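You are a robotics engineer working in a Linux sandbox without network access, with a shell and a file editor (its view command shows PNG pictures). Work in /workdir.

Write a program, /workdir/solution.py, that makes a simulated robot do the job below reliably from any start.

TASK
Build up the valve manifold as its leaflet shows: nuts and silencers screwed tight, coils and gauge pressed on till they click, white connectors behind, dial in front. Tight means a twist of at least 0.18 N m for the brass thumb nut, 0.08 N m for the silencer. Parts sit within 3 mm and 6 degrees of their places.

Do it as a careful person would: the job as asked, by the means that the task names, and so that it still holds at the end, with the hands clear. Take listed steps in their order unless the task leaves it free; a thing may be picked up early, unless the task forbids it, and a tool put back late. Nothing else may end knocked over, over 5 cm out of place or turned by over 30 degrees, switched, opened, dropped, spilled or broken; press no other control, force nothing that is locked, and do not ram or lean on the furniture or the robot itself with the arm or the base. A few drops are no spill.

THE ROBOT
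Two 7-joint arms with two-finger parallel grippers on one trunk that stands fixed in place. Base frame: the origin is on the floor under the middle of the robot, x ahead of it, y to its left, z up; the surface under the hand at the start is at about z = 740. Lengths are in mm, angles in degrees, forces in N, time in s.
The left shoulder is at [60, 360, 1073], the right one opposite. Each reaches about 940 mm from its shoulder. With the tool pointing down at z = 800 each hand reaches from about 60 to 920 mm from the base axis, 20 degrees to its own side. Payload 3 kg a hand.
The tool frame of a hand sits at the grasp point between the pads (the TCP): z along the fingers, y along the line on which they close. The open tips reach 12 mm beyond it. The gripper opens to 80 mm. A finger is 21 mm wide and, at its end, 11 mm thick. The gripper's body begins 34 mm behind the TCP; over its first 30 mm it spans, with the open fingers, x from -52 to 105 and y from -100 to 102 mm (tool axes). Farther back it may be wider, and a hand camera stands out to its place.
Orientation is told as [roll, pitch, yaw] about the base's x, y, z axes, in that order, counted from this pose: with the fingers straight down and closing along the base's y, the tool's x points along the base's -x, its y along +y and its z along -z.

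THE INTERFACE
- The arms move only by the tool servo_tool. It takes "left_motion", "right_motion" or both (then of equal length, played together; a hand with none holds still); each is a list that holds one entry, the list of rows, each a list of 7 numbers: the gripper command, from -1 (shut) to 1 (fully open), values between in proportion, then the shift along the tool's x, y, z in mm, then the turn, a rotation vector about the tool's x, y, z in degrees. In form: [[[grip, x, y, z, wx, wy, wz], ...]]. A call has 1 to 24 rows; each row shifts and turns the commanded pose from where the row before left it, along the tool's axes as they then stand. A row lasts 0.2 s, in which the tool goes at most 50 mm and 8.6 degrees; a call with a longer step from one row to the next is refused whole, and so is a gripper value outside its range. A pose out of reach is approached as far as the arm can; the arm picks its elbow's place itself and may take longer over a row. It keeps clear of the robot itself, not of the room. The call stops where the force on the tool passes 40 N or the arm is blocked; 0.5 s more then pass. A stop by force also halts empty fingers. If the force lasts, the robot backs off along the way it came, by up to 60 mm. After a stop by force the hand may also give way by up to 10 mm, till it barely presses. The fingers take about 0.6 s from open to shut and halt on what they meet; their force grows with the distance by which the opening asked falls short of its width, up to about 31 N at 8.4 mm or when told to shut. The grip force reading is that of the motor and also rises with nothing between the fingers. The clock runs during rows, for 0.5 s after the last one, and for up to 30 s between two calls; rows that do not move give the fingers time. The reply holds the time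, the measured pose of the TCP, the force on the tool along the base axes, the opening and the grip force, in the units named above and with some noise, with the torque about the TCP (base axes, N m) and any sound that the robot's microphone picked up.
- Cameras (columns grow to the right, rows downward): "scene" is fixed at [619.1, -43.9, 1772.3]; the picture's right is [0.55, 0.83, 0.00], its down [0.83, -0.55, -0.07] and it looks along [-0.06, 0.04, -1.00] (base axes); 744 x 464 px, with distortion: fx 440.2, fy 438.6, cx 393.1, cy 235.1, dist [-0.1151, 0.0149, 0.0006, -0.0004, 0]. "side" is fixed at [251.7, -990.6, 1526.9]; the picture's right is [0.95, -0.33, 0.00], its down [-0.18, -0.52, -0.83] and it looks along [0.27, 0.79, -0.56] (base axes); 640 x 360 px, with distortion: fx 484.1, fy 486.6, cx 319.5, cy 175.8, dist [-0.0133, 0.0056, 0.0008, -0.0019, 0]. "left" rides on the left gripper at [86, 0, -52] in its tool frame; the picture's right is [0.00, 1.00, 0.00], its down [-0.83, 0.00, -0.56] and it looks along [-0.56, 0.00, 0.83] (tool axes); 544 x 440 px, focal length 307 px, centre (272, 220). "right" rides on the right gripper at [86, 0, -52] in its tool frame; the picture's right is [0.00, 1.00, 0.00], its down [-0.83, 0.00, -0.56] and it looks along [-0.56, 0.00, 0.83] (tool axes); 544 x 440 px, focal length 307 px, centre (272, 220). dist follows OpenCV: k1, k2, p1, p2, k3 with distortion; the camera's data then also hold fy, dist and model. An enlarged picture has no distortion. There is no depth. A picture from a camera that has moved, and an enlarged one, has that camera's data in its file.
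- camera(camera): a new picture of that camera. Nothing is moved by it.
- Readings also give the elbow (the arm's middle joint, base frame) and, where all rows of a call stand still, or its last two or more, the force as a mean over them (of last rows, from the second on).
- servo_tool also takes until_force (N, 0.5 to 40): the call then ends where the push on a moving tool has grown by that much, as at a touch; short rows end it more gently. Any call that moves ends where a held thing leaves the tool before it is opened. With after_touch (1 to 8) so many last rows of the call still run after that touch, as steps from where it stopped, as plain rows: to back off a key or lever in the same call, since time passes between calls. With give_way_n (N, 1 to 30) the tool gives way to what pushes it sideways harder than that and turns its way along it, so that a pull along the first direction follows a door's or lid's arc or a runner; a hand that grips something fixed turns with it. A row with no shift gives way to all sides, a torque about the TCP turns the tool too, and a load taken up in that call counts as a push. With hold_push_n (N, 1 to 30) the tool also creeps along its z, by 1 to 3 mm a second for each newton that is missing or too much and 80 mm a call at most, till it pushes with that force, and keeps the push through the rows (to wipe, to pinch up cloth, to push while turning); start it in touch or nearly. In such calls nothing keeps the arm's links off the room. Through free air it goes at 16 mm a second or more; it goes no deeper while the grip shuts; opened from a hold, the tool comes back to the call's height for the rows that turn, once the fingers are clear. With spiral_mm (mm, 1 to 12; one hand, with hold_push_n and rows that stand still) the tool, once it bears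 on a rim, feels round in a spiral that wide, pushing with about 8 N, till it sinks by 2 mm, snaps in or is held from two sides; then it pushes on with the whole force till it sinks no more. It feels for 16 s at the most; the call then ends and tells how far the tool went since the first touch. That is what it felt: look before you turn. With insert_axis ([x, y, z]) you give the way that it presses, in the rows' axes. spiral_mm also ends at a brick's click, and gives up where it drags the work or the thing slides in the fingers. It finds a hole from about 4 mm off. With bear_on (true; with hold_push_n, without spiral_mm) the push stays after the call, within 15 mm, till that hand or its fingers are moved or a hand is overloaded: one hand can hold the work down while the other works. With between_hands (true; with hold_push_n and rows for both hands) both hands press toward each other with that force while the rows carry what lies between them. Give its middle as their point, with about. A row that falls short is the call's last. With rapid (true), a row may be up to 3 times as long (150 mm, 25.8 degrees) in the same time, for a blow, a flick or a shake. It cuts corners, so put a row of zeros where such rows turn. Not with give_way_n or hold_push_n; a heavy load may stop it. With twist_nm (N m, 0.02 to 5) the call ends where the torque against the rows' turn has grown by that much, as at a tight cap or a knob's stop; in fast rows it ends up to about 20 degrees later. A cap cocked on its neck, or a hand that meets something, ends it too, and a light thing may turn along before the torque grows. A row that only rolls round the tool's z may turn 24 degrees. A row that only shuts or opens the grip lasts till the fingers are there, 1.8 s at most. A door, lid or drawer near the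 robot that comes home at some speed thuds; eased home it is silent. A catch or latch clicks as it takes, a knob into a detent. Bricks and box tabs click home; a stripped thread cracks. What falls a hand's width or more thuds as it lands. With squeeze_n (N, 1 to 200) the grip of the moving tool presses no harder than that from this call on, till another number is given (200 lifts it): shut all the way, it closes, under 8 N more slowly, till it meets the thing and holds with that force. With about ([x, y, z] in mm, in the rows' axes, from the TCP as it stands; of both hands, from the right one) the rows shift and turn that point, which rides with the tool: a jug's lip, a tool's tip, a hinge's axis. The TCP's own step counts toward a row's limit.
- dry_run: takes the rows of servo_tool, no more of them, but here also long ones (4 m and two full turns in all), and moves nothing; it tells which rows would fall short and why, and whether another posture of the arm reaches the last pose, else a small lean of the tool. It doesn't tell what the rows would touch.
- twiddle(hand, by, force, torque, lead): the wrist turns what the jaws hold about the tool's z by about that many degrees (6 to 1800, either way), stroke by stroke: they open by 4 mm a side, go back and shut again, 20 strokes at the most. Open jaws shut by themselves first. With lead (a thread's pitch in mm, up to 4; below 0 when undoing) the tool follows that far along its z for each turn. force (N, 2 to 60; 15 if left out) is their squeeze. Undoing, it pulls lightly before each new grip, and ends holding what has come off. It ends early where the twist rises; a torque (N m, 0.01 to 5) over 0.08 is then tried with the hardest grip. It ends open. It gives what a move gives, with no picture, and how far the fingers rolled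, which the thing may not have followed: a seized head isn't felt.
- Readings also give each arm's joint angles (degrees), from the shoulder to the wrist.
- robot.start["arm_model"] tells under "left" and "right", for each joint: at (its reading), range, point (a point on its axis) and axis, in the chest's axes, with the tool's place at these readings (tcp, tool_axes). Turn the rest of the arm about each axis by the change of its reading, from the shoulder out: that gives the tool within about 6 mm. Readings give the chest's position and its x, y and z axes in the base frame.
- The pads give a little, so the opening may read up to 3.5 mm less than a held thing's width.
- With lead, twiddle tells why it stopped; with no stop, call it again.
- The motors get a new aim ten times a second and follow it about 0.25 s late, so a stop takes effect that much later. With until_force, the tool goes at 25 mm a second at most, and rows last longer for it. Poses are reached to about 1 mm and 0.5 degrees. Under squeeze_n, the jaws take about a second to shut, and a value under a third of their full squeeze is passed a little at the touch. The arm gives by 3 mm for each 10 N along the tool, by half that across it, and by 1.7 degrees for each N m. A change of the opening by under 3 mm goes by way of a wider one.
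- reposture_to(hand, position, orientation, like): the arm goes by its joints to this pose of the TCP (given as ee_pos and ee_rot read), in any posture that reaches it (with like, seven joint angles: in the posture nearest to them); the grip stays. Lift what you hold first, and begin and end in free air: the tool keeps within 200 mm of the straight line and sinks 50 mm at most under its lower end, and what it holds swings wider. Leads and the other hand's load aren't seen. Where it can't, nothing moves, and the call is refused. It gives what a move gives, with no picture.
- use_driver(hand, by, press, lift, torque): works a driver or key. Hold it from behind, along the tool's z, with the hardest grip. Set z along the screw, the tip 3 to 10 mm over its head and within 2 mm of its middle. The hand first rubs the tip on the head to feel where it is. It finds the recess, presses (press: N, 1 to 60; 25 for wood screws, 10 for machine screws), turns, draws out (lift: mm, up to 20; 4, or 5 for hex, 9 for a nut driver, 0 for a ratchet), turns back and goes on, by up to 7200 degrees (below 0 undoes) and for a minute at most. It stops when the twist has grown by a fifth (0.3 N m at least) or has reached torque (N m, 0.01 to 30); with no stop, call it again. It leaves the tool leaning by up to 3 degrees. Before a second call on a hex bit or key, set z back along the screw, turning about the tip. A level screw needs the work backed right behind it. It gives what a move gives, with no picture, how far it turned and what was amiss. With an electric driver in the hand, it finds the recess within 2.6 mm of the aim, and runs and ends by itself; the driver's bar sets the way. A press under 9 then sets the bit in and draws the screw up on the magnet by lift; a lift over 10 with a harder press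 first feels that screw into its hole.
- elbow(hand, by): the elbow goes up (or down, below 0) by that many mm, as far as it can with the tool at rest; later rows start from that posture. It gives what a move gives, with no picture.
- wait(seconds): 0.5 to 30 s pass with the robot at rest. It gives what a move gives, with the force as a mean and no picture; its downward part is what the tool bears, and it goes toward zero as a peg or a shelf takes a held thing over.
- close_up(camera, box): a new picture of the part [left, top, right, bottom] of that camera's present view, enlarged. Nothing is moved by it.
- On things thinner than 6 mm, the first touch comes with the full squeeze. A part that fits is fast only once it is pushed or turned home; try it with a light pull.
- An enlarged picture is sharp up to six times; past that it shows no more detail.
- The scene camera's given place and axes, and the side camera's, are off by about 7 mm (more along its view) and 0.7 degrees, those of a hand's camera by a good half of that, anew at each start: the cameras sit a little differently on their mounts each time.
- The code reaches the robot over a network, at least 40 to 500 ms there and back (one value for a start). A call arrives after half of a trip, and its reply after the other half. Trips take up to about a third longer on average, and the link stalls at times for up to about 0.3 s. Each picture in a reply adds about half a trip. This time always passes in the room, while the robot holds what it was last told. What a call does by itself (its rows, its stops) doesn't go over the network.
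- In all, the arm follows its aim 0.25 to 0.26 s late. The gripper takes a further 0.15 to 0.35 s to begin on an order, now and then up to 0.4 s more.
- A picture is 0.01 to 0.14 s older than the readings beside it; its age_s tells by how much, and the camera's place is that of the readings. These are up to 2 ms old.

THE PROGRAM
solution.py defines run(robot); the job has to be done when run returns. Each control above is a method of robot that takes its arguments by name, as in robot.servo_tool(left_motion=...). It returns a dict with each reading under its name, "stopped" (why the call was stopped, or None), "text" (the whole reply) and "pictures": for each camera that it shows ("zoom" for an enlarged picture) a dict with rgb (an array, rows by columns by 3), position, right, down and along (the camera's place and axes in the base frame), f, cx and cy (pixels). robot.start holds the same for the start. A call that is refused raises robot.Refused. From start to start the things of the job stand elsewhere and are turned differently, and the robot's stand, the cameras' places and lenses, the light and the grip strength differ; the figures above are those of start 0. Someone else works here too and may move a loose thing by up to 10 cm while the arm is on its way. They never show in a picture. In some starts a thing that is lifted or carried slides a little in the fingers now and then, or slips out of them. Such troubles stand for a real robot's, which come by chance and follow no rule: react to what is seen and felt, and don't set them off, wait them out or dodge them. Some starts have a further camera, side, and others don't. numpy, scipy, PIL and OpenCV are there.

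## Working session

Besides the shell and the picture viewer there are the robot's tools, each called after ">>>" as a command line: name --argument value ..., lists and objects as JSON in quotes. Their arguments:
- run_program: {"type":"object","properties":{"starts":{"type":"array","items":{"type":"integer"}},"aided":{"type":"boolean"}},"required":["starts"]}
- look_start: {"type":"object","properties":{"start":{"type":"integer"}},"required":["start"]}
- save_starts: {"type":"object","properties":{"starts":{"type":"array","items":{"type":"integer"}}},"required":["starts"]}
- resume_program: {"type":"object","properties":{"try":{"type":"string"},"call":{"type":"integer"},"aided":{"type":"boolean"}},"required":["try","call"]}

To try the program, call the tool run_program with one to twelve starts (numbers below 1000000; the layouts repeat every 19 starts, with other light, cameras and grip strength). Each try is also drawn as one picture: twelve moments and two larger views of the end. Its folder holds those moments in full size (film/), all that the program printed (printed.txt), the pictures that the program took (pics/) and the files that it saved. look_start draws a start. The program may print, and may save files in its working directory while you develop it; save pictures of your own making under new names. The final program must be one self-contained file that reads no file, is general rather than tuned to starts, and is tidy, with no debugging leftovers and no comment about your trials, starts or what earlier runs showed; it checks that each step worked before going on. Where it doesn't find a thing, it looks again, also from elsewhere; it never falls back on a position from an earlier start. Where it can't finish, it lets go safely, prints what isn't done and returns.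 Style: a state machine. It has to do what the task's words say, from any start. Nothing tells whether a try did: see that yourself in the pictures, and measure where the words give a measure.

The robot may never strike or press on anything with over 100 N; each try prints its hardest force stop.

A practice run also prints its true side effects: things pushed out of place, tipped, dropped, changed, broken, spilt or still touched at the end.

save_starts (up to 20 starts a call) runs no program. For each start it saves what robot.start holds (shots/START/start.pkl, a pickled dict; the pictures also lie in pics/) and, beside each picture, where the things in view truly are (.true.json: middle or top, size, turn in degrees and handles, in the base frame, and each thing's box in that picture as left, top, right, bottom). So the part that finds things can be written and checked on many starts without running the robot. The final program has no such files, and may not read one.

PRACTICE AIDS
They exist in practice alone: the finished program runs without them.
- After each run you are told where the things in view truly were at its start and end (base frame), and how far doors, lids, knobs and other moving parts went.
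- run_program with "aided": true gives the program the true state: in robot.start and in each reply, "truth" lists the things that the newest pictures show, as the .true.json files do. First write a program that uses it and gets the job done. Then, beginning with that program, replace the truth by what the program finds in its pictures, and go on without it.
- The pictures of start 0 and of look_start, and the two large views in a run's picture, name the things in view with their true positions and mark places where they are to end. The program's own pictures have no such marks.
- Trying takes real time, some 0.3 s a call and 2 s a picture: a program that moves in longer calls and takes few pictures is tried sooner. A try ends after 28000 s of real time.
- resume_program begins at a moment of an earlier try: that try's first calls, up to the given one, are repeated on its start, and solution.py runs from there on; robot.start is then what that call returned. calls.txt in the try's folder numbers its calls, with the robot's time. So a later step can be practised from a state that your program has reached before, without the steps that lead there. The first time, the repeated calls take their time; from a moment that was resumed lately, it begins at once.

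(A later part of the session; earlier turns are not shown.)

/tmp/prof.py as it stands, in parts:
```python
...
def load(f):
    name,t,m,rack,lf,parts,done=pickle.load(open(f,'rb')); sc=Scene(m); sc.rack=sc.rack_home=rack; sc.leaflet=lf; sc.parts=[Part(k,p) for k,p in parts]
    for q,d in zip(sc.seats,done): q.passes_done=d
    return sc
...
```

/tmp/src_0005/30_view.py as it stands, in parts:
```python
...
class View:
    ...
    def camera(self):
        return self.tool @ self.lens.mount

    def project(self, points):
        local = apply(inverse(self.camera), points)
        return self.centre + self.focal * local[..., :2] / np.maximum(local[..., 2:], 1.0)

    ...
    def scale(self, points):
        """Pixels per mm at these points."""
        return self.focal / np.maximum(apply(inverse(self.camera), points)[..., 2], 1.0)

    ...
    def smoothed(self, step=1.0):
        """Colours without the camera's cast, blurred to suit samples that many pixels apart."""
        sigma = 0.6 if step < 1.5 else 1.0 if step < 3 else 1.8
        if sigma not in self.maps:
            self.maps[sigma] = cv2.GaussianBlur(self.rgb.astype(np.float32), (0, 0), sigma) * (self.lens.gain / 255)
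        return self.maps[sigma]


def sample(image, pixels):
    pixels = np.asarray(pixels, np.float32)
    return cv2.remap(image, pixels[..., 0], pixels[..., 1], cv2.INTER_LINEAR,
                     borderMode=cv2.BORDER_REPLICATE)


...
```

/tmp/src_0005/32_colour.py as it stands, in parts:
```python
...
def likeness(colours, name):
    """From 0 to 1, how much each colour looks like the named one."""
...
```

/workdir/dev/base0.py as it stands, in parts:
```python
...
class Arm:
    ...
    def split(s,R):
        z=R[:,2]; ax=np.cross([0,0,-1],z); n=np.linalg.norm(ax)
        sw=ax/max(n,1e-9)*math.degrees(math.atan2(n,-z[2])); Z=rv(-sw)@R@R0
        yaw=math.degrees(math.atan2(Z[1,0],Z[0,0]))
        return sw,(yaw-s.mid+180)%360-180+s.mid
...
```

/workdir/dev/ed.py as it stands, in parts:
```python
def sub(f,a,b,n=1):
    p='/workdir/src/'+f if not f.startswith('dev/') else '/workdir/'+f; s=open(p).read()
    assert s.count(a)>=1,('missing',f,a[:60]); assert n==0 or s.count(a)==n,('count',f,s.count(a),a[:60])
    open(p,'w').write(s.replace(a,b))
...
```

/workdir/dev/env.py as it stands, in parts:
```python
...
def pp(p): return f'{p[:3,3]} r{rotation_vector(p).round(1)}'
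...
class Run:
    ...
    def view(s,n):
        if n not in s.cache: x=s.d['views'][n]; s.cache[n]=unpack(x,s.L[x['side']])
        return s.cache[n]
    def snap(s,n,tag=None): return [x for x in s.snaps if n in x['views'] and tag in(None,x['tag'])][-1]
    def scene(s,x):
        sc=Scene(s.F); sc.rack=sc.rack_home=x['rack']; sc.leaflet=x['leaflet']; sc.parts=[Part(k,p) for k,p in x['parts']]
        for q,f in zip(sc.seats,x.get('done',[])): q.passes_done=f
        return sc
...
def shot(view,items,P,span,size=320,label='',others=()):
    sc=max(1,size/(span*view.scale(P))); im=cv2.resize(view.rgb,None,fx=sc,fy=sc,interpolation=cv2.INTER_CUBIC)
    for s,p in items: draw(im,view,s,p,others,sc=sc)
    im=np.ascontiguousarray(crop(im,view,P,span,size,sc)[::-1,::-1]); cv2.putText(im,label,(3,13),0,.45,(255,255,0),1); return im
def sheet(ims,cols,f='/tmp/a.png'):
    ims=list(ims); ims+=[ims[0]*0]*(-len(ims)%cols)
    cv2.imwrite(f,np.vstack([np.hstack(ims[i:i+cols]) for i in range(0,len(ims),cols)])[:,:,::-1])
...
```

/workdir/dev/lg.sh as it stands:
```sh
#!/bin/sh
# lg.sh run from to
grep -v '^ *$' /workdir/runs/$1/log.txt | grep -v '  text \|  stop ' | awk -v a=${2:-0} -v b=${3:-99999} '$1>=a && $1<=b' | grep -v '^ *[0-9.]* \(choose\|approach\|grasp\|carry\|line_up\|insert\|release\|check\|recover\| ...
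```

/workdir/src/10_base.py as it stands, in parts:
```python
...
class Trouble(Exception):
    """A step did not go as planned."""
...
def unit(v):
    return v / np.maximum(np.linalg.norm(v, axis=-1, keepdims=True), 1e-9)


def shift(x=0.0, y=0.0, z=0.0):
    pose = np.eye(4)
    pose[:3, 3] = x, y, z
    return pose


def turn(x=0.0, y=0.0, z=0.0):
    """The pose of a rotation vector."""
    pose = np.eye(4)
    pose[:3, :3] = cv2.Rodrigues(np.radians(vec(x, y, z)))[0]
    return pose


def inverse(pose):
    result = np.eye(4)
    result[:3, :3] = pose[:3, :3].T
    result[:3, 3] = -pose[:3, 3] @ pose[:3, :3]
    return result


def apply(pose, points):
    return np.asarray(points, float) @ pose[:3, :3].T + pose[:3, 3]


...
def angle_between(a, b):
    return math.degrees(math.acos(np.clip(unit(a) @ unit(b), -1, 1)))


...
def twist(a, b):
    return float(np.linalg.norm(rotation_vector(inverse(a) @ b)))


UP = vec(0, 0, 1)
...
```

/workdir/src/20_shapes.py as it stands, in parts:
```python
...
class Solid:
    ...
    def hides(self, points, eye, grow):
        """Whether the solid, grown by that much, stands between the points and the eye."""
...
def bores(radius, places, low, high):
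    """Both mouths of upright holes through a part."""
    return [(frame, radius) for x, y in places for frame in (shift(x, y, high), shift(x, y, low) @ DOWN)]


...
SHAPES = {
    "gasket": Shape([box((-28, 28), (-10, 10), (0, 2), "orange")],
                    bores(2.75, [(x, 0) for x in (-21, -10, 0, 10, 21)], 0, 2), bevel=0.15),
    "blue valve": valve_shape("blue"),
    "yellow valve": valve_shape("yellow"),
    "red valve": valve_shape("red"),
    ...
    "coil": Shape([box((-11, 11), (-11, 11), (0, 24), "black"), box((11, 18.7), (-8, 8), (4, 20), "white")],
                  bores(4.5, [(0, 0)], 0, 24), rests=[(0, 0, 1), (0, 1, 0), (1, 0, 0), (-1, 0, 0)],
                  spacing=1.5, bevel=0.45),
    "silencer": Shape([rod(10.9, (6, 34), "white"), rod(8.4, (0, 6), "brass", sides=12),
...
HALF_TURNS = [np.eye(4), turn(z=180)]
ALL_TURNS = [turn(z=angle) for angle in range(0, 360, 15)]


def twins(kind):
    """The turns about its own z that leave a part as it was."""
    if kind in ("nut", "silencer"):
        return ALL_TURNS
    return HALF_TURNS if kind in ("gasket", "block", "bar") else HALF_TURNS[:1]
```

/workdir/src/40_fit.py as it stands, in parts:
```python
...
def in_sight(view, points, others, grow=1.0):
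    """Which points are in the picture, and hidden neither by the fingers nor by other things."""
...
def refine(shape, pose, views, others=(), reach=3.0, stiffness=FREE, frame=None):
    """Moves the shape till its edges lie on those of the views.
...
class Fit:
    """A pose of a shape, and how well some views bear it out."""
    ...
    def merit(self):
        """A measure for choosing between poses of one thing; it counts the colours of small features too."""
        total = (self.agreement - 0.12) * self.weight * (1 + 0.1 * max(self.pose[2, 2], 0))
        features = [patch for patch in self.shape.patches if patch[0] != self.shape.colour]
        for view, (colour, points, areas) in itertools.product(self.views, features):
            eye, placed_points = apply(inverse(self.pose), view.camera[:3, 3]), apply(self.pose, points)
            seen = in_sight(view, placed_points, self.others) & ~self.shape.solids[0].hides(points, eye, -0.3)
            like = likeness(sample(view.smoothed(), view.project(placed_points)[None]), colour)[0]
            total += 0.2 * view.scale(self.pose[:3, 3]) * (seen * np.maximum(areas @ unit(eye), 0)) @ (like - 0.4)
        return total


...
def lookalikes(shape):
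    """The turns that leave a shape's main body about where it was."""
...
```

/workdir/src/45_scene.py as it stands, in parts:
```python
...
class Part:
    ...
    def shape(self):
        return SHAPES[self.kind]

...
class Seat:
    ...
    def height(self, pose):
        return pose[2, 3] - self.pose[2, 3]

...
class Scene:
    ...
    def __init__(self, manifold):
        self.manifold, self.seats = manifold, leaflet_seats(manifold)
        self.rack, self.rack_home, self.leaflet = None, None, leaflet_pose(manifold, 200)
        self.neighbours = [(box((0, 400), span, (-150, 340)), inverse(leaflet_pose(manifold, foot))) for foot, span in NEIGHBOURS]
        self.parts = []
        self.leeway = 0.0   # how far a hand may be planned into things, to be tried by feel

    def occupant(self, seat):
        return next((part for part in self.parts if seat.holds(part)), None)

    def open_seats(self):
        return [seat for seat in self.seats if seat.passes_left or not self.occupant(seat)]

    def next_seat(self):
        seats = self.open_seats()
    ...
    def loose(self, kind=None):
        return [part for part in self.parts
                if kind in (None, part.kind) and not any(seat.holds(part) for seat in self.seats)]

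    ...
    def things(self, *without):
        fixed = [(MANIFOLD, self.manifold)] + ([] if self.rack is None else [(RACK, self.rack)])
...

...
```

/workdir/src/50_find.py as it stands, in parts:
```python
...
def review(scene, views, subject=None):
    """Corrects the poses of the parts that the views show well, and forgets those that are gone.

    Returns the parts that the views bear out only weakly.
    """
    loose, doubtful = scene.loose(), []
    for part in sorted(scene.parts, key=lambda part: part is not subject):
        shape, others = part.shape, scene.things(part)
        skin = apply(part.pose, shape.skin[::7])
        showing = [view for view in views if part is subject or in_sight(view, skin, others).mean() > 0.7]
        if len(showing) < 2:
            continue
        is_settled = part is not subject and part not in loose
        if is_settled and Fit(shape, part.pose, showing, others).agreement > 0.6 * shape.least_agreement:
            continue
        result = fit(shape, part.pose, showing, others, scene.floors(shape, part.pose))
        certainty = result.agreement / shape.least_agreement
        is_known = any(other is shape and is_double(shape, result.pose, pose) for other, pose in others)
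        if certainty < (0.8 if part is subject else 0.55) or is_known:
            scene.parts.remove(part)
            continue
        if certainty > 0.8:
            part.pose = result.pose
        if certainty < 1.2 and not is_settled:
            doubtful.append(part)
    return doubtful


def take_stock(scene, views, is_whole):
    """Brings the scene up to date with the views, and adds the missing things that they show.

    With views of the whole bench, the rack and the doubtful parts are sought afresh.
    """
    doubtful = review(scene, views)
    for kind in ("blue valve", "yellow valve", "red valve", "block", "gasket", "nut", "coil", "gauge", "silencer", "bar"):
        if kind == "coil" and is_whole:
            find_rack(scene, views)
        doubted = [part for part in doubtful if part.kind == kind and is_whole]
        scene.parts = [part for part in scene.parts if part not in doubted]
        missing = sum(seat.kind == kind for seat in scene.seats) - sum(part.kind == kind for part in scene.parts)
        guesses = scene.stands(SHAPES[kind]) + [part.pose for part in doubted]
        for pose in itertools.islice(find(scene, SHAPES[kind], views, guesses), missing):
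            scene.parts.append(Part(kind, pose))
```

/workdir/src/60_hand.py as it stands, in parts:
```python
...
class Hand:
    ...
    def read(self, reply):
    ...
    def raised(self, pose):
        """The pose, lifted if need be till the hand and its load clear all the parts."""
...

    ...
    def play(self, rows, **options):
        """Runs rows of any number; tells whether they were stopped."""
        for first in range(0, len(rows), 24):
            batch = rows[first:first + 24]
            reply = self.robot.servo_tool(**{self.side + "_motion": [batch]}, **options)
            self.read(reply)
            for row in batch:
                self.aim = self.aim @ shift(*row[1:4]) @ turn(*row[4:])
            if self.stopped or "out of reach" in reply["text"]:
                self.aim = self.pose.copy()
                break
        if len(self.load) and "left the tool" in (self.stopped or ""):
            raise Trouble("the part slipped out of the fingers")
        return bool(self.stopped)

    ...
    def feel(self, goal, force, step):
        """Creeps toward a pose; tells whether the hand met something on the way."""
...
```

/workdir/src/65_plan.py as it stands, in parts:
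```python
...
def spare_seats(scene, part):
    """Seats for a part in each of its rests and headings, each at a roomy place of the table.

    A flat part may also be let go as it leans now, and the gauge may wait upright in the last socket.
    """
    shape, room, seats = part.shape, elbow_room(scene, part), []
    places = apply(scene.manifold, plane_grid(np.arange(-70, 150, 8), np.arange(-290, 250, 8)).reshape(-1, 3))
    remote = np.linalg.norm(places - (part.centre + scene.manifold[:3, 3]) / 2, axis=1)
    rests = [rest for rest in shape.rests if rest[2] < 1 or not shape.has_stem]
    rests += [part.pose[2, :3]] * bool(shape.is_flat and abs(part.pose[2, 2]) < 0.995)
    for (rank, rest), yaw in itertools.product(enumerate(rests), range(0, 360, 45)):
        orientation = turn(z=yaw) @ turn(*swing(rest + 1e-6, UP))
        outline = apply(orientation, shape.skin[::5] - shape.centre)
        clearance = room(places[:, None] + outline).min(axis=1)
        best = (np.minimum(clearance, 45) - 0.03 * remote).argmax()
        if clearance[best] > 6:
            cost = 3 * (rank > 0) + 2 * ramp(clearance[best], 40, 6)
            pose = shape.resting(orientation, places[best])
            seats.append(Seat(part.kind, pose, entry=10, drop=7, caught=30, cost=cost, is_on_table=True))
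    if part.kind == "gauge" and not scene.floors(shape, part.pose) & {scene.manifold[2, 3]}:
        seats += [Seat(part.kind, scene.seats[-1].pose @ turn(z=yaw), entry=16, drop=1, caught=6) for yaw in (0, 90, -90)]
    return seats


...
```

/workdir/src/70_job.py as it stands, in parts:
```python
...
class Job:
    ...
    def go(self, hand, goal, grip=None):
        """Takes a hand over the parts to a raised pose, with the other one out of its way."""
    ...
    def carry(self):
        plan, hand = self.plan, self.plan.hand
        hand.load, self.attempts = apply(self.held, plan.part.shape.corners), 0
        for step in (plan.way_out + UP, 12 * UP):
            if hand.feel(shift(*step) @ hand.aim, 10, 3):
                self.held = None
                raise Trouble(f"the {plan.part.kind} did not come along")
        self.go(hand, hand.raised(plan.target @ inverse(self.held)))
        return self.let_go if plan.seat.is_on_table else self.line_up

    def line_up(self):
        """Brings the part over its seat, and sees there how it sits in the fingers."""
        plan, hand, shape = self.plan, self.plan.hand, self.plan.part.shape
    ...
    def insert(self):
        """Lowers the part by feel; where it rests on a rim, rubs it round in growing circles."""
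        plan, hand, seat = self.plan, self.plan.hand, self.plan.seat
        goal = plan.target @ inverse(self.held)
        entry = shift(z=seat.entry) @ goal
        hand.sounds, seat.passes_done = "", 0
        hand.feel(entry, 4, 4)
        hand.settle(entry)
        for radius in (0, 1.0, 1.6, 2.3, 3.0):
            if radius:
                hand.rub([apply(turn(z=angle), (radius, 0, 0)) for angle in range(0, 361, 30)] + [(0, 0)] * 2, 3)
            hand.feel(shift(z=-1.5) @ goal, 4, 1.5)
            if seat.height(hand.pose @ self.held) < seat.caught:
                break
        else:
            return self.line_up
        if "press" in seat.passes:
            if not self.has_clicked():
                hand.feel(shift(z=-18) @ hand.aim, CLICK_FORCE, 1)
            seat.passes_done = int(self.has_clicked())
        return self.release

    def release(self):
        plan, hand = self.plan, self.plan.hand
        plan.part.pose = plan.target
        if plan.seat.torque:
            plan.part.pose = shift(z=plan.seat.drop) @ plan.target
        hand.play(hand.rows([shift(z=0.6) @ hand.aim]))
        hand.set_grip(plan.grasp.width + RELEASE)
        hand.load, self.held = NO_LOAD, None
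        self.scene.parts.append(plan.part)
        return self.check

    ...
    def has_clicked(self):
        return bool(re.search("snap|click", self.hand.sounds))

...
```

```bash
cd /workdir; export OMP_NUM_THREADS=1; cat dev/ed.py; cat /tmp/g1.py; python /tmp/g1.py; dev/lg.sh 032_start28 1150 1400
```

```text
def sub(f,a,b,n=1):
    p='/workdir/src/'+f if not f.startswith('dev/') else '/workdir/'+f; s=open(p).read()
    assert s.count(a)>=1,('missing',f,a[:60]); assert n==0 or s.count(a)==n,('count',f,s.count(a),a[:60])
    open(p,'w').write(s.replace(a,b))
def between(f,a,b,new):
    p='/workdir/src/'+f; s=open(p).read(); i=s.index(a); j=s.index(b,i) if b else len(s)
    open(p,'w').write(s[:i]+new+s[j:])
exec(open('/workdir/dev/env.py').read())
R=Run(sys.argv[1]); s=[s for s in R.snaps if s['tag']=='stock'][0]; vs=[R.view(n) for n in s['views']]; print(s['views'])
sc=R.scene(s); old=[p for p in sc.parts if p.kind=='gauge']; sc.parts=[p for p in sc.parts if p.kind not in('gauge','silencer','bar')]; G=SHAPES['gauge']
print('rack',pp(inverse(R.F)@sc.rack))
for p in [q.pose for q in old]+sc.stands(G):
    ch=nearest_views(vs,apply(p,G.centre)); r=refine(G,p,ch,sc.things(),3+G.radius/30); f=fit(G,r,ch,sc.things(),sc.floors(G,r))
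    print(pp(inverse(R.F)@p),len(ch),round(Fit(G,r,ch,sc.things()).agreement,2),round(f.agreement,2),pp(inverse(R.F)@f.pose),sc.plausibility(G,f.pose),sc.is_free(G,p,.45),sc.is_free(G,f.pose))
for k in range(3):
  for p in itertools.islice(find(sc,G,vs,sc.stands(G)),1):
    ch=nearest_views(vs,apply(p,G.centre)); print('found',pp(inverse(R.F)@p),round(Fit(G,p,ch,sc.things()).agreement,2),len(ch),sc.plausibility(G,p))
1168.2 SUBJ gauge [183. 43.15 49.44] r[179.7 -0.2 -0.4] d [ 0.08 0.05 22.73] 179.5 a 0.37 v [86, 87]
1168.2 also silencer [181.97 -17.21 -11.26] r[-0.7 0.3 95. ] d [-0.23 -0.18 1.41] 177.2 a 0.46 v [86, 87]
1168.2 14 gauge right cost 1.4 w 40 50 G [ 5.31 0. 35.57] r[ 0. 172.5 0. ] lean 8 8 out cpu 2.1
1168.2 14 gauge right cost 22.9 w 40 50 G [-3.07 0. 22.39] r[ 57.9 0. 170.4] lean 37 33 ASIDE [ -62. -254.9 -22.6] r[ 69.3 69.3 -69.3] out cpu 36.1
1168.2 joints [[30, 56, -10, 65, 7, 52, 22], [-3, -22, -2, 153, -1, 49, -4]]
1205.4 SUBJ gauge [182.95 43.22 -11.59] r[ 0. 0.3 -0.3] d [ 0.14 0.15 -22.83] 179.7 a 0.61 v [88, 89]
1205.4 also silencer [182.17 -17.28 -12.69] r[ -0. 0. -95.9] d [ 0.26 -0.2 -1.43] 169.1 a 0.42 v [88, 89]
1205.4 14 gauge right cost 22.9 w 40 50 G [-3.07 0. 22.39] r[ 57.9 0. 170.4] lean 37 33 ASIDE [ -62. -254.9 -22.6] r[ 69.3 69.3 -69.3] out cpu 1.8
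1205.4 14 gauge right cost 1.4 w 40 50 G [ 5.31 0. 35.57] r[ 0. 172.5 0. ] lean 7 8 out cpu 0.3
1205.4 joints [[49, 48, -28, 98, 0, 6, 35], [-3, -22, -2, 153, -1, 49, -4]]
1216.1 SUBJ gauge [182.8 42.88 49.62] r[-179.9 0.8 0.7] d [-0.4 -0.29 23.01] 180.0 a 0.35 v [90, 91]
1216.1 also silencer [182.32 -16.81 -12.68] r[0. 0. 4.4] d [0.14 0.47 0.01] 100.3 a 0.37 v [90, 91]
1216.1 14 gauge right cost 1.4 w 40 50 G [ 5.31 0. 35.57] r[ 0. 172.5 0. ] lean 7 8 out cpu 2.1
1216.1 14 gauge right cost 22.9 w 40 50 G [-3.07 0. 22.39] r[ 57.9 0. 170.4] lean 37 33 ASIDE [ -62. -254.9 -22.6] r[ 69.3 69.3 -69.3] out cpu 34.3
1216.1 joints [[31, 58, -13, 63, 10, 53, 19], [-3, -22, -2, 153, -1, 49, -4]]
1253.1 SUBJ gauge [182.74 43.01 -11.27] r[ 0.2 0.3 -0.4] d [ 0.2 0.04 -22.69] 179.9 a 0.6 v [92, 93]
1253.1 14 gauge right cost 22.9 w 40 50 G [-3.07 0. 22.39] r[ 57.9 0. 170.4] lean 37 33 ASIDE [ -62. -254.9 -22.6] r[ 69.3 69.3 -69.3] out cpu 1.8
1253.1 14 gauge right cost 1.4 w 40 50 G [ 5.31 0. 35.57] r[ 0. 172.5 0. ] lean 7 8 out cpu 0.3
1253.1 joints [[49, 48, -28, 98, 2, 6, 34], [-3, -22, -2, 153, -1, 49, -4]]
1264.1 SUBJ gauge [182.7 42.57 -11.09] r[-0.3 0.2 -0.3] d [-0.1 -0.28 0.18] 0.5 a 0.57 v [94, 95]
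1264.1 also silencer [181.74 -17.51 -11.72] r[-0.7 0.9 93.4] d [-0.29 -0.2 0.95] 90.5 a 0.41 v [94, 95]
1264.1 14 gauge right cost 1.4 w 40 50 G [ 5.31 0. 35.57] r[ 0. 172.5 0. ] lean 7 8 out cpu 2.0
1275.2 feel 3 False miss [ 0.52 0.08 -0.76] F [-0.5 -0.1 -0.1] w 49.7
1278.4 grip 0 {'squeeze_n': 5} -> 38.8 6.9 [ 0.6 -0.2 0.6]
1279.8 grip 0 {'squeeze_n': 200} -> 38.6 28.9 [-0.1 0.5 0.6]
1285.2 INJECT gauge [187.52 46.35 25.25] r[ 5.4 -7.9 -0.3]
1288.3 TROUBLE carry injected drop
1293.2 search
1304.9 also gasket [114.78 -46.49 -32.54] r[ 0. -0. 105.3] d [ 0.78 -0.72 -0.33] 180.0 a 0.53 v [96, 97, 98]
1304.9 also silencer [182.43 -68.47 -12.05] r[-0.3 -1. 94.1] d [0.48 0.3 0.64] 92.7 a 0.37 v [96, 97, 98]
1304.9 also silencer [182.45 -16.64 -11.87] r[ 0.8 0. -85. ] d [ 0.58 0.52 -0.14] 178.5 a 0.4 v [96, 97, 98]
1304.9 also bar [ 82.07 44.99 -32.56] r[ -0. 0. 173.1] d [-1. 0.75 0.49] 4.0 a 0.55 v [96, 97, 98]
1304.9 found gauge [ 713. -181.4 752.5] tilt 88 yaw 70
1304.9 stock 17 rack [182.49 -16.89 -12.68] r[ 0. -0.1 -0.5] leaflet [234. 0. -32.] r[-0. 18. -0.] cpu 20 v [96, 97, 98]
1304.9 14 gauge right cost 18.4 w 40 50 G [-4. 0. 30.3] r[ 0. 90. 0.] lean 6 0 ASIDE [ -62. -293.1 -22.6] r[-69.3 69.3 69.3] out cpu 31.9
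1304.9 joints [[24, 60, 9, 49, -31, 72, -82], [-3, -22, -2, 153, -1, 49, -4]]
1343.3 SUBJ gauge [ 83.9 -83.84 -19.78] r[ 4.5 89.9 2.9] d [-0.31 -0.36 0.35] 2.2 a 0.47 v [99, 100]
1343.3 14 gauge right cost 18.3 w 40 50 G [-4. 0. 30.3] r[127.3 0. 127.3] lean 5 0 ASIDE [ -62. -293.1 -22.6] r[-69.3 69.3 69.3] out cpu 4.7
1363.1 feel 3 False miss [ 0.62 -0.35 0.78] F [-0.3 -0.5 0.2] w 50.0
1367.0 grip 0 {'squeeze_n': 5} -> 39.3 6.3 [-0.7 -0.9 -0.7]
1368.3 grip 0 {'squeeze_n': 200} -> 38.5 28.6 [0.1 0.9 0.5]
1394.7 feel 3 True miss [0.49 0.05 4.48] F [-0.1 0.1 -0.6] w 38.5Traceback (most recent call last):
  File "/tmp/g1.py", line 2, in <module>
    R=Run(sys.argv[1]); s=[s for s in R.snaps if s['tag']=='stock'][0]; vs=[R.view(n) for n in s['views']]; print(s['views'])
          ~~~~~~~~^^^
IndexError: list index out of range
```

```bash
cd /workdir; export OMP_NUM_THREADS=1; cat > /tmp/g2.py <<'E'
exec(open('/workdir/dev/env.py').read())
R=Run('032_start28'); G=SHAPES['gauge']; ims=[]
for n in (86,90):
    s=R.snap(n,'review'); sc=R.scene(s); part=sc.parts[s['subject']]; vs=[R.view(k) for k in s['views']]; others=sc.things(part)
    pose=refine(G,part.pose,vs,others)
    T=sorted([Fit(G,pose@c,vs,others) for c in lookalikes(G)],key=lambda f:-f.merit)
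    for f in T: print(n,pp(inverse(R.F)@f.pose),round(f.agreement,2),round(f.weight),round(f.merit))
    ims+=[shot(v,[(G,T[0].pose)],part.centre,90,400,str(n),others) for v in vs]
sheet(ims,4)
E
python /tmp/g2.py
```

```text
86 [182.71  42.88 -11.15] r[-0.2  0.4 -0.2] 0.54 1113 865
86 [183.1   43.08  49.45] r[179.8  -0.3  -0.6] 0.37 1509 845
86 [182.8   12.68  19.25] r[-90.2   0.5   0.1] 0.38 1503 737
86 [183.01  73.28  19.05] r[89.8  0.1 -0.5] 0.41 1343 715
86 [182.71  42.88 -11.15] r[  0.6   0.3 179.8] 0.51 834 370
86 [183.01  73.28  19.05] r[   0.2 -126.8  127.2] 0.35 1060 145
86 [182.8   12.68  19.25] r[  -0.6 -127.4 -127. ] 0.32 1247 131
86 [183.1   43.08  49.45] r[  -0.3 -179.6    0.3] 0.3 1269 65
90 [182.86  43.07  49.61] r[179.7  -0.7  -0.7] 0.35 1548 861
90 [182.37  42.79 -10.99] r[-0.3  0.5 -0.4] 0.52 1116 854
90 [182.85  73.23  19.17] r[89.7  0.  -0.7] 0.38 1491 743
90 [182.38  12.63  19.45] r[-90.3   0.7   0. ] 0.4 1381 709
90 [182.37  42.79 -10.99] r[  0.7   0.4 179.6] 0.47 834 339
90 [182.38  12.63  19.45] r[  -1.  -127.6 -127. ] 0.34 1121 123
90 [182.85  73.23  19.17] r[   0.  -126.5  127.1] 0.31 1176 105
90 [182.86  43.07  49.61] r[  -0.7 -179.5    0.4] 0.27 1322 54
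```

View /tmp/a.png

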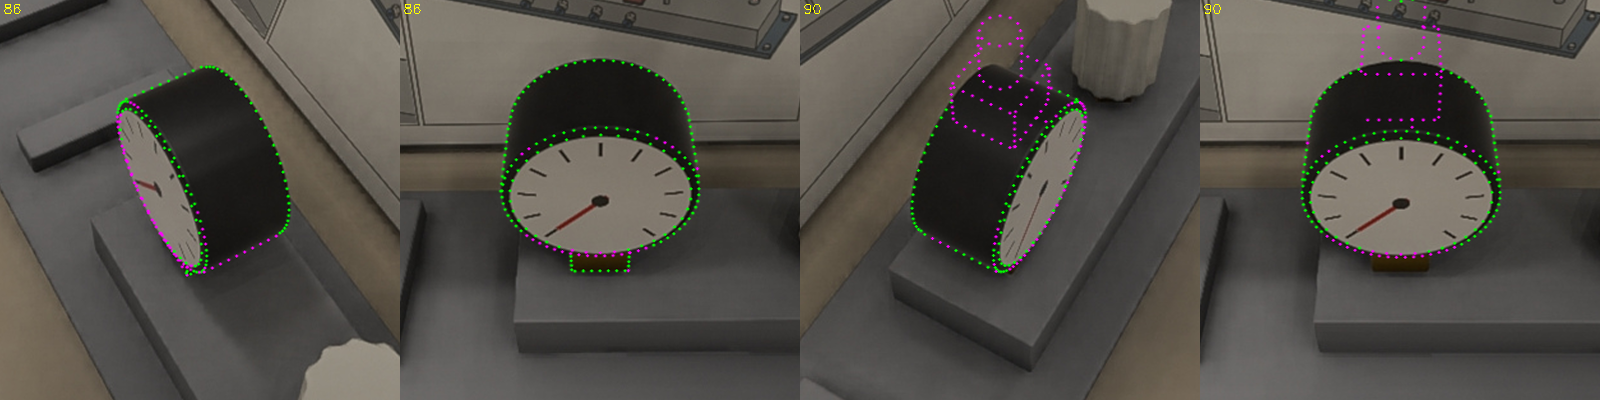

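```bash
cd /workdir; export OMP_NUM_THREADS=1; cat > dev/t_merit.py <<'E'
exec(open('/workdir/dev/env.py').read())
# for every close review of a subject: the lookalikes' merits, parts, and which the later evidence supports
out=[]
for name in sys.argv[2:]:
    R=Run(name)
    for s in R.snaps:
        if s['tag']!='review' or s['subject'] is None: continue
        sc=R.scene(s); part=sc.parts[s['subject']]
        if part.kind in('gasket','bar'): continue
        vs=[R.view(k) for k in s['views']]; others=sc.things(part); G=part.shape
        pose=refine(G,part.pose,vs,others); rows=[]
        for c in lookalikes(G):
            f=Fit(G,pose@c,vs,others); base=(f.agreement-0.12)*f.weight*(1+0.1*max(f.pose[2,2],0))
            rows.append((f.pose,f.agreement,f.weight,f.merit-base))
        out.append((name,s['views'],part.kind,part.pose,rows)); R.cache.clear()
pickle.dump(out,open(sys.argv[1],'wb'))
E
ls runs | tail -32 | tr '\n' ' '; (python dev/t_merit.py /tmp/m1.pkl $(ls runs | grep -E '^(027|029|031)_' ) & python dev/t_merit.py /tmp/m2.pkl $(ls runs | grep -E '^(030|032)_') ; wait) 2>&1 | tail -5
cat > /tmp/m.py <<'E'
exec(open('/workdir/dev/env.py').read())
D=pickle.load(open('/tmp/m1.pkl','rb'))+pickle.load(open('/tmp/m2.pkl','rb')); print(len(D))
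def same(k,a,b):
    if k in('nut','silencer'): return a[:3,2]@b[:3,2]>0.9
    if k=='coil': return a[:3,0]@b[:3,0]>0.9 and abs(a[:3,2]@b[:3,2])>0.9
    return min(twist(a@t,b) for t in twins(k))<25
F={'old':lambda p,a,w,c:(a-.12)*w*(1+.1*max(p[2,2],0))+c,
   'sqrt':lambda p,a,w,c:((a-.12)*w*(1+.1*max(p[2,2],0))+c)*a**.5,
   'lin':lambda p,a,w,c:((a-.12)*w*(1+.1*max(p[2,2],0))+c)*a,
   'b.2':lambda p,a,w,c:(a-.2)*w*(1+.1*max(p[2,2],0))+c}
M={n:collections.defaultdict(list) for n in F}
for name,vs,k,prior,rows in D:
    good=[r for r in rows if same(k,r[0],prior)]; bad=[r for r in rows if not same(k,r[0],prior)]
    if not good or not bad: continue
    ratios={n:max(f(*r) for r in bad)/max(max(f(*r) for r in good),1) for n,f in F.items()}
    for n in F: M[n][k.split()[-1]].append(ratios[n])
    if max(ratios.values())>0.97: print(name,vs,k,'tilt',round(angle_between(prior[:3,2],UP)),{n:round(float(x),2) for n,x in ratios.items()})
for n in F: print(n,{k:np.percentile(v,[50,90,97]).round(2).tolist() for k,v in M[n].items()})
E
python /tmp/m.py
```

```text
025_start15 025_start17 025_start18 025_start3 025_start4 025_start8 025_start9 026_start0 026_start3 026_start4 027_start1 027_start12 027_start14 027_start18 027_start5 027_start7 028_start5 029_start24 029_start31 029_start33 030_start21 030_start25 030_start29 030_start30 030_start43 030_start52 031_start34 031_start35 031_start40 032_start23 032_start27 032_start28 354
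027_start18 [97, 98] red valve tilt 0 {'old': 0.81, 'sqrt': 0.9, 'lin': 0.99, 'b.2': 0.88}
029_start33 [45, 46] gauge tilt 0 {'old': 0.99, 'sqrt': 0.81, 'lin': 0.67, 'b.2': 0.95}
031_start35 [55, 56] block tilt 89 {'old': 0.98, 'sqrt': 0.94, 'lin': 0.9, 'b.2': 0.96}
030_start21 [126, 127] gauge tilt 0 {'old': 1.0, 'sqrt': 0.81, 'lin': 0.65, 'b.2': 0.96}
030_start25 [92, 93] red valve tilt 0 {'old': 0.82, 'sqrt': 0.89, 'lin': 0.98, 'b.2': 0.85}
030_start43 [84, 85] red valve tilt 0 {'old': 0.79, 'sqrt': 0.88, 'lin': 0.98, 'b.2': 0.84}
030_start52 [72, 73] yellow valve tilt 3 {'old': 1.44, 'sqrt': 1.51, 'lin': 1.6, 'b.2': 1.62}
032_start27 [77, 78] gauge tilt 171 {'old': 0.98, 'sqrt': 1.0, 'lin': 1.02, 'b.2': 1.01}
032_start28 [32, 33] nut tilt 172 {'old': 0.94, 'sqrt': 1.03, 'lin': 1.12, 'b.2': 1.08}
032_start28 [37, 38] nut tilt 180 {'old': 0.91, 'sqrt': 0.97, 'lin': 1.03, 'b.2': 0.94}
032_start28 [86, 87] gauge tilt 1 {'old': 0.98, 'sqrt': 0.81, 'lin': 0.67, 'b.2': 0.94}
032_start28 [88, 89] gauge tilt 180 {'old': 1.02, 'sqrt': 1.19, 'lin': 1.4, 'b.2': 1.04}
032_start28 [90, 91] gauge tilt 0 {'old': 1.01, 'sqrt': 0.83, 'lin': 0.68, 'b.2': 0.98}
032_start28 [92, 93] gauge tilt 180 {'old': 1.02, 'sqrt': 1.19, 'lin': 1.4, 'b.2': 1.04}
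032_start28 [94, 95] gauge tilt 0 {'old': 0.98, 'sqrt': 0.83, 'lin': 0.69, 'b.2': 0.96}
old {'valve': [0.63, 0.78, 0.81], 'block': [0.89, 0.9, 0.93], 'nut': [0.79, 0.86, 0.89], 'coil': [0.66, 0.77, 0.83], 'gauge': [0.84, 0.99, 1.01], 'silencer': [-0.61, 0.1, 0.16]}
sqrt {'valve': [0.64, 0.83, 0.88], 'block': [0.81, 0.83, 0.88], 'nut': [0.65, 0.73, 0.76], 'coil': [0.61, 0.76, 0.82], 'gauge': [0.72, 0.86, 1.14], 'silencer': [-0.46, 0.08, 0.12]}
lin {'valve': [0.64, 0.89, 0.98], 'block': [0.74, 0.76, 0.82], 'nut': [0.53, 0.63, 0.72], 'coil': [0.57, 0.74, 0.81], 'gauge': [0.63, 0.81, 1.3], 'silencer': [-0.33, 0.06, 0.1]}
b.2 {'valve': [0.61, 0.82, 0.86], 'block': [0.85, 0.87, 0.9], 'nut': [0.69, 0.77, 0.8], 'coil': [0.59, 0.75, 0.8], 'gauge': [0.79, 0.96, 1.03], 'silencer': [-1.45, -0.02, 0.05]}
```

```bash
cd /workdir; export OMP_NUM_THREADS=1; python - <<'E'
s=open('dev/t_merit.py').read()
s=s.replace("rows.append((f.pose,f.agreement,f.weight,f.merit-base))","rows.append((f.pose,f.agreement,f.weight,terms(f)))")
s=s.replace("out=[]\n","""out=[]
def terms(self):
    T=collections.defaultdict(lambda: np.zeros(2))
    features = [patch for patch in self.shape.patches if patch[0] != self.shape.colour]
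    for view, (colour, points, areas) in itertools.product(self.views, features):
        eye, placed_points = apply(inverse(self.pose), view.camera[:3, 3]), apply(self.pose, points)
        seen = in_sight(view, placed_points, self.others) & ~self.shape.solids[0].hides(points, eye, -0.3)
        like = likeness(sample(view.smoothed(), view.project(placed_points)[None]), colour)[0]
        w=0.2 * view.scale(self.pose[:3, 3]) * (seen * np.maximum(areas @ unit(eye), 0)); T[str(colour)]+=(w@like,w.sum())
    return dict(T)
""")
open('dev/t_merit.py','w').write(s)
s=open('/tmp/m.py').read()
i=s.index("F={"); j=s.index("M={")
s=s[:i]+"""def mk(b,steel,power): return lambda p,a,w,c:((a-b)*w*(1+.1*max(p[2,2],0))+sum(x-(steel if k=='steel' else .4)*y for k,(x,y) in c.items()))*a**power
F={'old':mk(.12,.4,0),'st.7':mk(.12,.7,0),'st.7q':mk(.12,.7,.25),'q':mk(.12,.4,.25),'st.6b':mk(.16,.6,0),'st.9':mk(.12,.9,0)}
"""+s[j:]
open('/tmp/m.py','w').write(s.replace('>0.97','>0.92'))
E
(python dev/t_merit.py /tmp/m1.pkl $(ls runs | grep -E '^(027|029|031)_' ) & python dev/t_merit.py /tmp/m2.pkl $(ls runs | grep -E '^(030|032)_') ; wait) 2>&1 | tail -5; python /tmp/m.py; dev/lg.sh 032_start27 780 1030 | grep -v "feel\|grip\|joints"
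```

```text
354
027_start1 [107, 108] gauge tilt 0 {'old': 0.96, 'st.7': 0.91, 'st.7q': 0.83, 'q': 0.87, 'st.6b': 0.92, 'st.9': 0.88}
029_start33 [42, 43] gauge tilt 0 {'old': 0.95, 'st.7': 0.9, 'st.7q': 0.83, 'q': 0.87, 'st.6b': 0.9, 'st.9': 0.86}
029_start33 [45, 46] gauge tilt 0 {'old': 0.99, 'st.7': 0.94, 'st.7q': 0.85, 'q': 0.9, 'st.6b': 0.93, 'st.9': 0.9}
031_start35 [55, 56] block tilt 89 {'old': 0.98, 'st.7': 0.98, 'st.7q': 0.96, 'q': 0.96, 'st.6b': 0.97, 'st.9': 0.98}
031_start40 [42, 43] blue valve tilt 90 {'old': 0.93, 'st.7': 0.93, 'st.7q': 0.87, 'q': 0.87, 'st.6b': 0.9, 'st.9': 0.93}
030_start21 [126, 127] gauge tilt 0 {'old': 1.0, 'st.7': 0.92, 'st.7q': 0.83, 'q': 0.9, 'st.6b': 0.93, 'st.9': 0.87}
030_start52 [42, 43] gauge tilt 0 {'old': 0.95, 'st.7': 0.9, 'st.7q': 0.83, 'q': 0.87, 'st.6b': 0.9, 'st.9': 0.86}
030_start52 [72, 73] yellow valve tilt 3 {'old': 1.44, 'st.7': 1.44, 'st.7q': 1.47, 'q': 1.47, 'st.6b': 1.51, 'st.9': 1.44}
032_start23 [61, 62] gauge tilt 0 {'old': 0.94, 'st.7': 0.89, 'st.7q': 0.81, 'q': 0.85, 'st.6b': 0.89, 'st.9': 0.86}
032_start27 [64, 65] gauge tilt 0 {'old': 0.95, 'st.7': 0.91, 'st.7q': 0.82, 'q': 0.86, 'st.6b': 0.91, 'st.9': 0.88}
032_start27 [77, 78] gauge tilt 171 {'old': 0.98, 'st.7': 0.98, 'st.7q': 0.99, 'q': 0.99, 'st.6b': 0.99, 'st.9': 0.98}
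032_start28 [32, 33] nut tilt 172 {'old': 0.94, 'st.7': 0.94, 'st.7q': 0.99, 'q': 0.99, 'st.6b': 1.0, 'st.9': 0.94}
032_start28 [37, 38] nut tilt 180 {'old': 0.91, 'st.7': 0.91, 'st.7q': 0.94, 'q': 0.94, 'st.6b': 0.92, 'st.9': 0.91}
032_start28 [81, 82] coil tilt 90 {'old': 0.94, 'st.7': 0.94, 'st.7q': 0.92, 'q': 0.92, 'st.6b': 0.92, 'st.9': 0.94}
032_start28 [86, 87] gauge tilt 1 {'old': 0.98, 'st.7': 0.92, 'st.7q': 0.83, 'q': 0.89, 'st.6b': 0.92, 'st.9': 0.88}
032_start28 [88, 89] gauge tilt 180 {'old': 1.02, 'st.7': 1.06, 'st.7q': 1.15, 'q': 1.1, 'st.6b': 1.06, 'st.9': 1.09}
032_start28 [90, 91] gauge tilt 0 {'old': 1.01, 'st.7': 0.95, 'st.7q': 0.86, 'q': 0.91, 'st.6b': 0.95, 'st.9': 0.91}
032_start28 [92, 93] gauge tilt 180 {'old': 1.02, 'st.7': 1.06, 'st.7q': 1.15, 'q': 1.1, 'st.6b': 1.06, 'st.9': 1.1}
032_start28 [94, 95] gauge tilt 0 {'old': 0.98, 'st.7': 0.93, 'st.7q': 0.85, 'q': 0.9, 'st.6b': 0.94, 'st.9': 0.9}
032_start28 [99, 100] gauge tilt 88 {'old': 0.92, 'st.7': 0.93, 'st.7q': 0.94, 'q': 0.93, 'st.6b': 0.93, 'st.9': 0.94}
old {'valve': [0.63, 0.78, 0.81], 'block': [0.89, 0.9, 0.93], 'nut': [0.79, 0.86, 0.89], 'coil': [0.66, 0.77, 0.83], 'gauge': [0.84, 0.99, 1.01], 'silencer': [-0.61, 0.1, 0.16]}
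st.7 {'valve': [0.63, 0.78, 0.81], 'block': [0.89, 0.9, 0.93], 'nut': [0.79, 0.86, 0.89], 'coil': [0.66, 0.77, 0.83], 'gauge': [0.78, 0.94, 1.04], 'silencer': [-0.61, 0.1, 0.16]}
st.7q {'valve': [0.63, 0.8, 0.85], 'block': [0.85, 0.86, 0.9], 'nut': [0.72, 0.79, 0.82], 'coil': [0.63, 0.76, 0.8], 'gauge': [0.73, 0.88, 1.11], 'silencer': [-0.53, 0.09, 0.14]}
q {'valve': [0.63, 0.8, 0.85], 'block': [0.85, 0.86, 0.9], 'nut': [0.72, 0.79, 0.82], 'coil': [0.63, 0.76, 0.8], 'gauge': [0.77, 0.91, 1.07], 'silencer': [-0.53, 0.09, 0.14]}
st.6b {'valve': [0.61, 0.8, 0.83], 'block': [0.87, 0.88, 0.92], 'nut': [0.74, 0.82, 0.84], 'coil': [0.63, 0.76, 0.81], 'gauge': [0.78, 0.94, 1.04], 'silencer': [-0.97, 0.05, 0.11]}
st.9 {'valve': [0.63, 0.78, 0.81], 'block': [0.89, 0.9, 0.93], 'nut': [0.79, 0.86, 0.89], 'coil': [0.66, 0.77, 0.83], 'gauge': [0.75, 0.91, 1.06], 'silencer': [-0.61, 0.1, 0.16]}
 780.0 search
 792.0 also block [ 80.39 -85.12 -31.45] r[ -1.6 0.4 -52.2] d [-0.6 0.32 0.64] 179.9 a 0.65 v [66, 67, 68]
 792.0 also gasket [197.4 224.8 -21.77] r[14.4 24.5 63.9] d [ 1.82 -0.4 -1.57] 1.7 a 0.65 v [66, 67, 68]
 792.0 also silencer [174.33 -92.2 -12.07] r[ 0. -0. -0.6] d [-0.32 1.92 0.04] 179.6 a 0.4 v [66, 67, 68]
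 792.0 stock 16 rack [173.9 -40.94 -12.08] r[ 0. -0.1 0.8] leaflet [234. -0. -32.] r[ 0. 18. 0.] cpu 19 v [66, 67, 68]
 792.0 survey
 847.0 also block [ 80.72 -85.18 -32.08] r[ -0. -0. 127.8] d [ 0.11 -0.31 -0.63] 180.0 a 0.5 v [69, 70, 71, 72, 73, 74, 75, 76]
 847.0 also nut [ -39.19 -253.87 -32.07] r[-0. -0. 6.3] d [-0.04 -0.05 1.09] 179.2 a 0.6 v [69, 70, 71, 72, 73, 74, 75, 76]
 847.0 also silencer [173.83 -40.73 -12.07] r[ 0. -0. 87.4] d [ 0.11 -0.41 -0. ] 90.8 a 0.44 v [69, 70, 71, 72, 73, 74, 75, 76]
 847.0 also silencer [174.43 -92.68 -12.1 ] r[ 0. 0. -91.7] d [ 0.1 -0.48 -0.02] 91.1 a 0.41 v [69, 70, 71, 72, 73, 74, 75, 76]
 847.0 found gasket [690.2 134.4 749.6] tilt 2 yaw -151
 847.0 found gauge [719.4 116.3 770.8] tilt 171 yaw -139
 847.0 stock 17 rack [174.05 -41.13 -11.98] r[-0. -0.2 0.8] leaflet [234. -0. -32.] r[ 0. 18. 0.] cpu 78 v [69, 70, 71, 72, 73, 74, 75, 76]
 847.0 14 gauge left cost 22.0 w 40 50 G [10.41 -3.11 23.32] r[ 44.1 -35. -164.5] lean 32 40 ASIDE [ 4.49 208.49 -22.08] r[-100.8 -41.8 -100.8] out cpu 41.6
 888.8 SUBJ gauge [107.46 117.94 17.97] r[-63.2 166.5 -14.3] d [-0.4 0.55 0.35] 1.1 a 0.49 v [77, 78]
 888.8 14 gauge left cost 21.8 w 40 50 G [10.41 -3.11 23.32] r[ 44.1 -35. -164.5] lean 31 40 ASIDE [ 4.49 208.49 -22.08] r[-100.8 -41.8 -100.8] out cpu 4.6
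 939.0 search
 951.2 also gasket [-26.12 286.49 -31.19] r[ 0.6 -1.3 -95.2] d [-0.36 0.49 0.9 ] 179.9 a 0.72 v [79, 80, 81]
 951.2 also bar [ 67.69 57.3 -31.05] r[ 0.3 3.9 -7.4] d [-0.27 1.23 1. ] 4.0 a 0.51 v [79, 80, 81]
 951.2 also gasket [ 79.66 133.37 -22.66] r[ 0.4 0.4 29.5] d [-0.07 0.36 0.83] 179.9 a 0.63 v [79, 80, 81]
 951.2 found gauge [628.9 221.2 750.7] tilt 90 yaw 99
 951.2 stock 17 rack [174.05 -41.13 -11.98] r[-0. -0.2 0.8] leaflet [234. -0. -32.] r[ 0. 18. 0.] cpu 19 v [79, 80, 81]
 951.2 14 gauge left cost 10.6 w 40 50 G [ 7.91 1.64 38.04] r[155.9 -6.8 -64.6] lean 45 46 out cpu 0.8
 981.9 SUBJ gauge [ 7.22 204.44 -22.07] r[-95.7 -47.4 -95.8] d [-0.04 0.07 -0.69] 0.8 a 0.4 v [82, 83]
 981.9 14 gauge left cost 10.5 w 40 50 G [ 7.91 1.64 38.04] r[155.9 -6.8 -64.6] lean 45 46 out cpu 2.1
1019.0 held d [ 0.01 -0.07 0.39] r [-0.1 0.5 -0.1] a 0.54 v 84
1025.9 at [0.05 0.41 0.93] r[-0. 0.1 0.3] heard: snap
```

```bash
cd /workdir; export OMP_NUM_THREADS=1; cp -r src /tmp/src_032; cat > /tmp/e1.py <<'E'
exec(open('/workdir/dev/ed.py').read())
sub('20_shapes.py',"""                  bores(4.5, [(0, 0)], 0, 24), rests=[(0, 0, 1), (0, 1, 0), (1, 0, 0), (-1, 0, 0)],
                  spacing=1.5, bevel=0.45),""","""                  bores(4.5, [(0, 0)], 0, 24), rests=[(0, 0, 1), (0, 1, 0), (0, -1, 0), (1, 0, 0), (-1, 0, 0), (0, 0, -1)],
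                  spacing=1.5, bevel=0.45),""")
sub('20_shapes.py',"""ALL_TURNS = [turn(z=angle) for angle in range(0, 360, 15)]
""","""ALL_TURNS = [turn(z=angle) for angle in range(0, 360, 15)]
# A coil turned over like this looks the same, but doesn't click home.
COIL_FLIP = shift(z=24) @ turn(x=180)
""")
sub('40_fit.py','''        """A measure for choosing between poses of one thing; it counts the colours of small features too."""
''','''        """A measure for choosing between poses of one thing; it counts the colours of small features too.

        Much of the room is as grey as steel, so that colour says little in a pose's favour.
        """
''')
sub('40_fit.py',"""            total += 0.2 * view.scale(self.pose[:3, 3]) * (seen * np.maximum(areas @ unit(eye), 0)) @ (like - 0.4)
""","""            like -= 0.9 if colour == "steel" else 0.4
            total += 0.2 * view.scale(self.pose[:3, 3]) * (seen * np.maximum(areas @ unit(eye), 0)) @ like
""")
sub('45_scene.py',"""        self.leeway = 0.0   # how far a hand may be planned into things, to be tried by feel
""","""        self.leeway = 0.0       # how far a hand may be planned into things, to be tried by feel
        self.laid_coil = None   # the coil that was last put on the table, the way up that it is thought to be

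    def turn_coil(self):
        \"\"\"Gives the coil on the table its way up, which pictures don't tell.\"\"\"
        for coil in self.loose("coil") if self.laid_coil else ():
            if np.linalg.norm(coil.centre - self.laid_coil.centre) < 15 and twist(coil.pose @ COIL_FLIP, self.laid_coil.pose) < 45:
                coil.pose = coil.pose @ COIL_FLIP
""")
sub('50_find.py',"""            doubtful.append(part)
    return doubtful""","""            doubtful.append(part)
    scene.turn_coil()
    return doubtful""")
sub('50_find.py',"""            scene.parts.append(Part(kind, pose))
""","""            scene.parts.append(Part(kind, pose))
    scene.turn_coil()
""")
sub('60_hand.py',"""                self.aim = self.pose.copy()
                break
        if len(self.load)""","""                self.aim = self.pose.copy()
            if self.stopped:
                break
        if len(self.load)""")
sub('65_plan.py',"np.arange(-290, 250, 8)","np.arange(-246, 250, 8)")
sub('70_job.py',"""        self.go(hand, hand.raised(plan.target @ inverse(self.held)))
        return self.let_go if plan.seat.is_on_table else self.line_up
""","""        self.go(hand, hand.raised(plan.target @ inverse(self.held)))
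        if plan.seat.is_on_table and plan.part.kind == "coil":
            self.scene.laid_coil = Part("coil", plan.target)
        return self.let_go if plan.seat.is_on_table else self.line_up
""")
sub('70_job.py',"""            seat.passes_done = int(self.has_clicked())
        return self.release
""","""            seat.passes_done = int(self.has_clicked())
            if seat.kind == "coil" and not seat.passes_done and seat.height(hand.pose @ self.held) < 2.2:
                return self.pull
        return self.release

    def pull(self):
        \"\"\"Tries a coil that went all the way down in silence; one that comes off again is the wrong way up.\"\"\"
        if not self.hand.feel(shift(z=8) @ self.hand.aim, 6, 1.5):
            self.scene.laid_coil = Part("coil", self.plan.start @ COIL_FLIP)
            raise Trouble("the coil is upside down")
        self.seat.passes_done = 1
        return self.release
""")
E
python /tmp/e1.py; cat dev/t_right.py
```

```text
exec(open('/workdir/dev/env.py').read())
# usage: t_right.py seed count kinds...
rng=np.random.default_rng(int(sys.argv[1])); N=int(sys.argv[2]); kinds=sys.argv[3:]
RUNS=['030_start21','030_start43','030_start52','027_start1','027_start7','027_start18','025_start8','025_start9','025_start13','025_start17','025_start4']
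H=[FakeHand('right'),FakeHand('left')]
def case(kind):
    while True:
        name=RUNS[rng.integers(len(RUNS))]; R=Run(name)
        ss=[s for s in R.snaps if s['tag']=='reviewed' and s['subject'] and s['subject'][0]==kind]
        if not ss: continue
        s=ss[rng.integers(len(ss))]; sc=R.scene(s); seat=sc.next_seat()
        if seat is None or seat.kind!=kind or sc.occupant(seat) or not sc.loose(kind): continue
        part=min(sc.loose(kind),key=lambda p:distance(p.pose,s['subject'][1])); sh=part.shape
        for other in sc.loose(kind):
            if other is not part: sc.parts.remove(other)
        rests=[r for r in sh.rests if r[2]<1]; rest=rests[rng.integers(len(rests))] if rng.random()<.5 else rests[0]
        for _ in range(30):
            pose=sh.resting(turn(z=rng.uniform(0,360))@turn(*swing(rest+1e-6,UP)),part.centre+rng.normal(0,30,3))
            if sc.gaps(apply(pose,sh.skin),part).min()>0.5 and apply(inverse(sc.manifold)@pose,sh.centre)[0]>-100:
                part.pose=pose; return name,round(s['t']),sc,seat,part,rest
def chain(sc,seat,verbose=True):
    out=[]
    for i in range(8):
        t0=time.process_time(); p=next_plan(sc,H,seat); t=round(time.process_time()-t0)
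        if not p: out.append(f'NONE({t}s)'); break
        if isinstance(p,Slide): out.append(f'slide {p.part.kind[:4]} {np.linalg.norm(p.way):.0f} ({t}s)'); p.part.pose=shift(*p.way)@p.part.pose; continue
        out.append(f"{'' if p.part.kind==seat.kind else p.part.kind+' '}w{p.grasp.width:.0f} c{p.cost-p.seat.cost:.1f} {lean_of(p.pick):.0f}/{lean_of(p.target@p.grasp.pose):.0f} >{'SEAT' if p.seat is seat else np.round(p.seat.pose[2,:3],1).tolist() if p.seat.is_on_table else 'socket'} ({t}s)")
        if p.seat is seat: break
        sh=p.part.shape; p.part.pose=shift(*rng.normal(0,1.5,2))@sh.resting(turn(z=rng.normal(0,2))@righted(sh,p.target),apply(p.target,sh.centre)) if p.seat.is_on_table else p.target
    else: out.append('LOOP')
    return out
if __name__=='__main__':
  for k in range(N):
    for kind in kinds:
        name,t,sc,seat,part,rest=case(kind); pickle.dump((name,t,sc.manifold,sc.rack,sc.leaflet,[(p.kind,p.pose) for p in sc.parts],[q.passes_done for q in sc.seats]),open(f'/tmp/case_{sys.argv[1]}_{k}_{kind[:3]}.pkl','wb'))
        print(k,kind,rest.round(1),apply(inverse(sc.manifold),part.centre)[:2].round(),end=' : ',flush=True); print(' | '.join(chain(sc,seat)),flush=True)
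```

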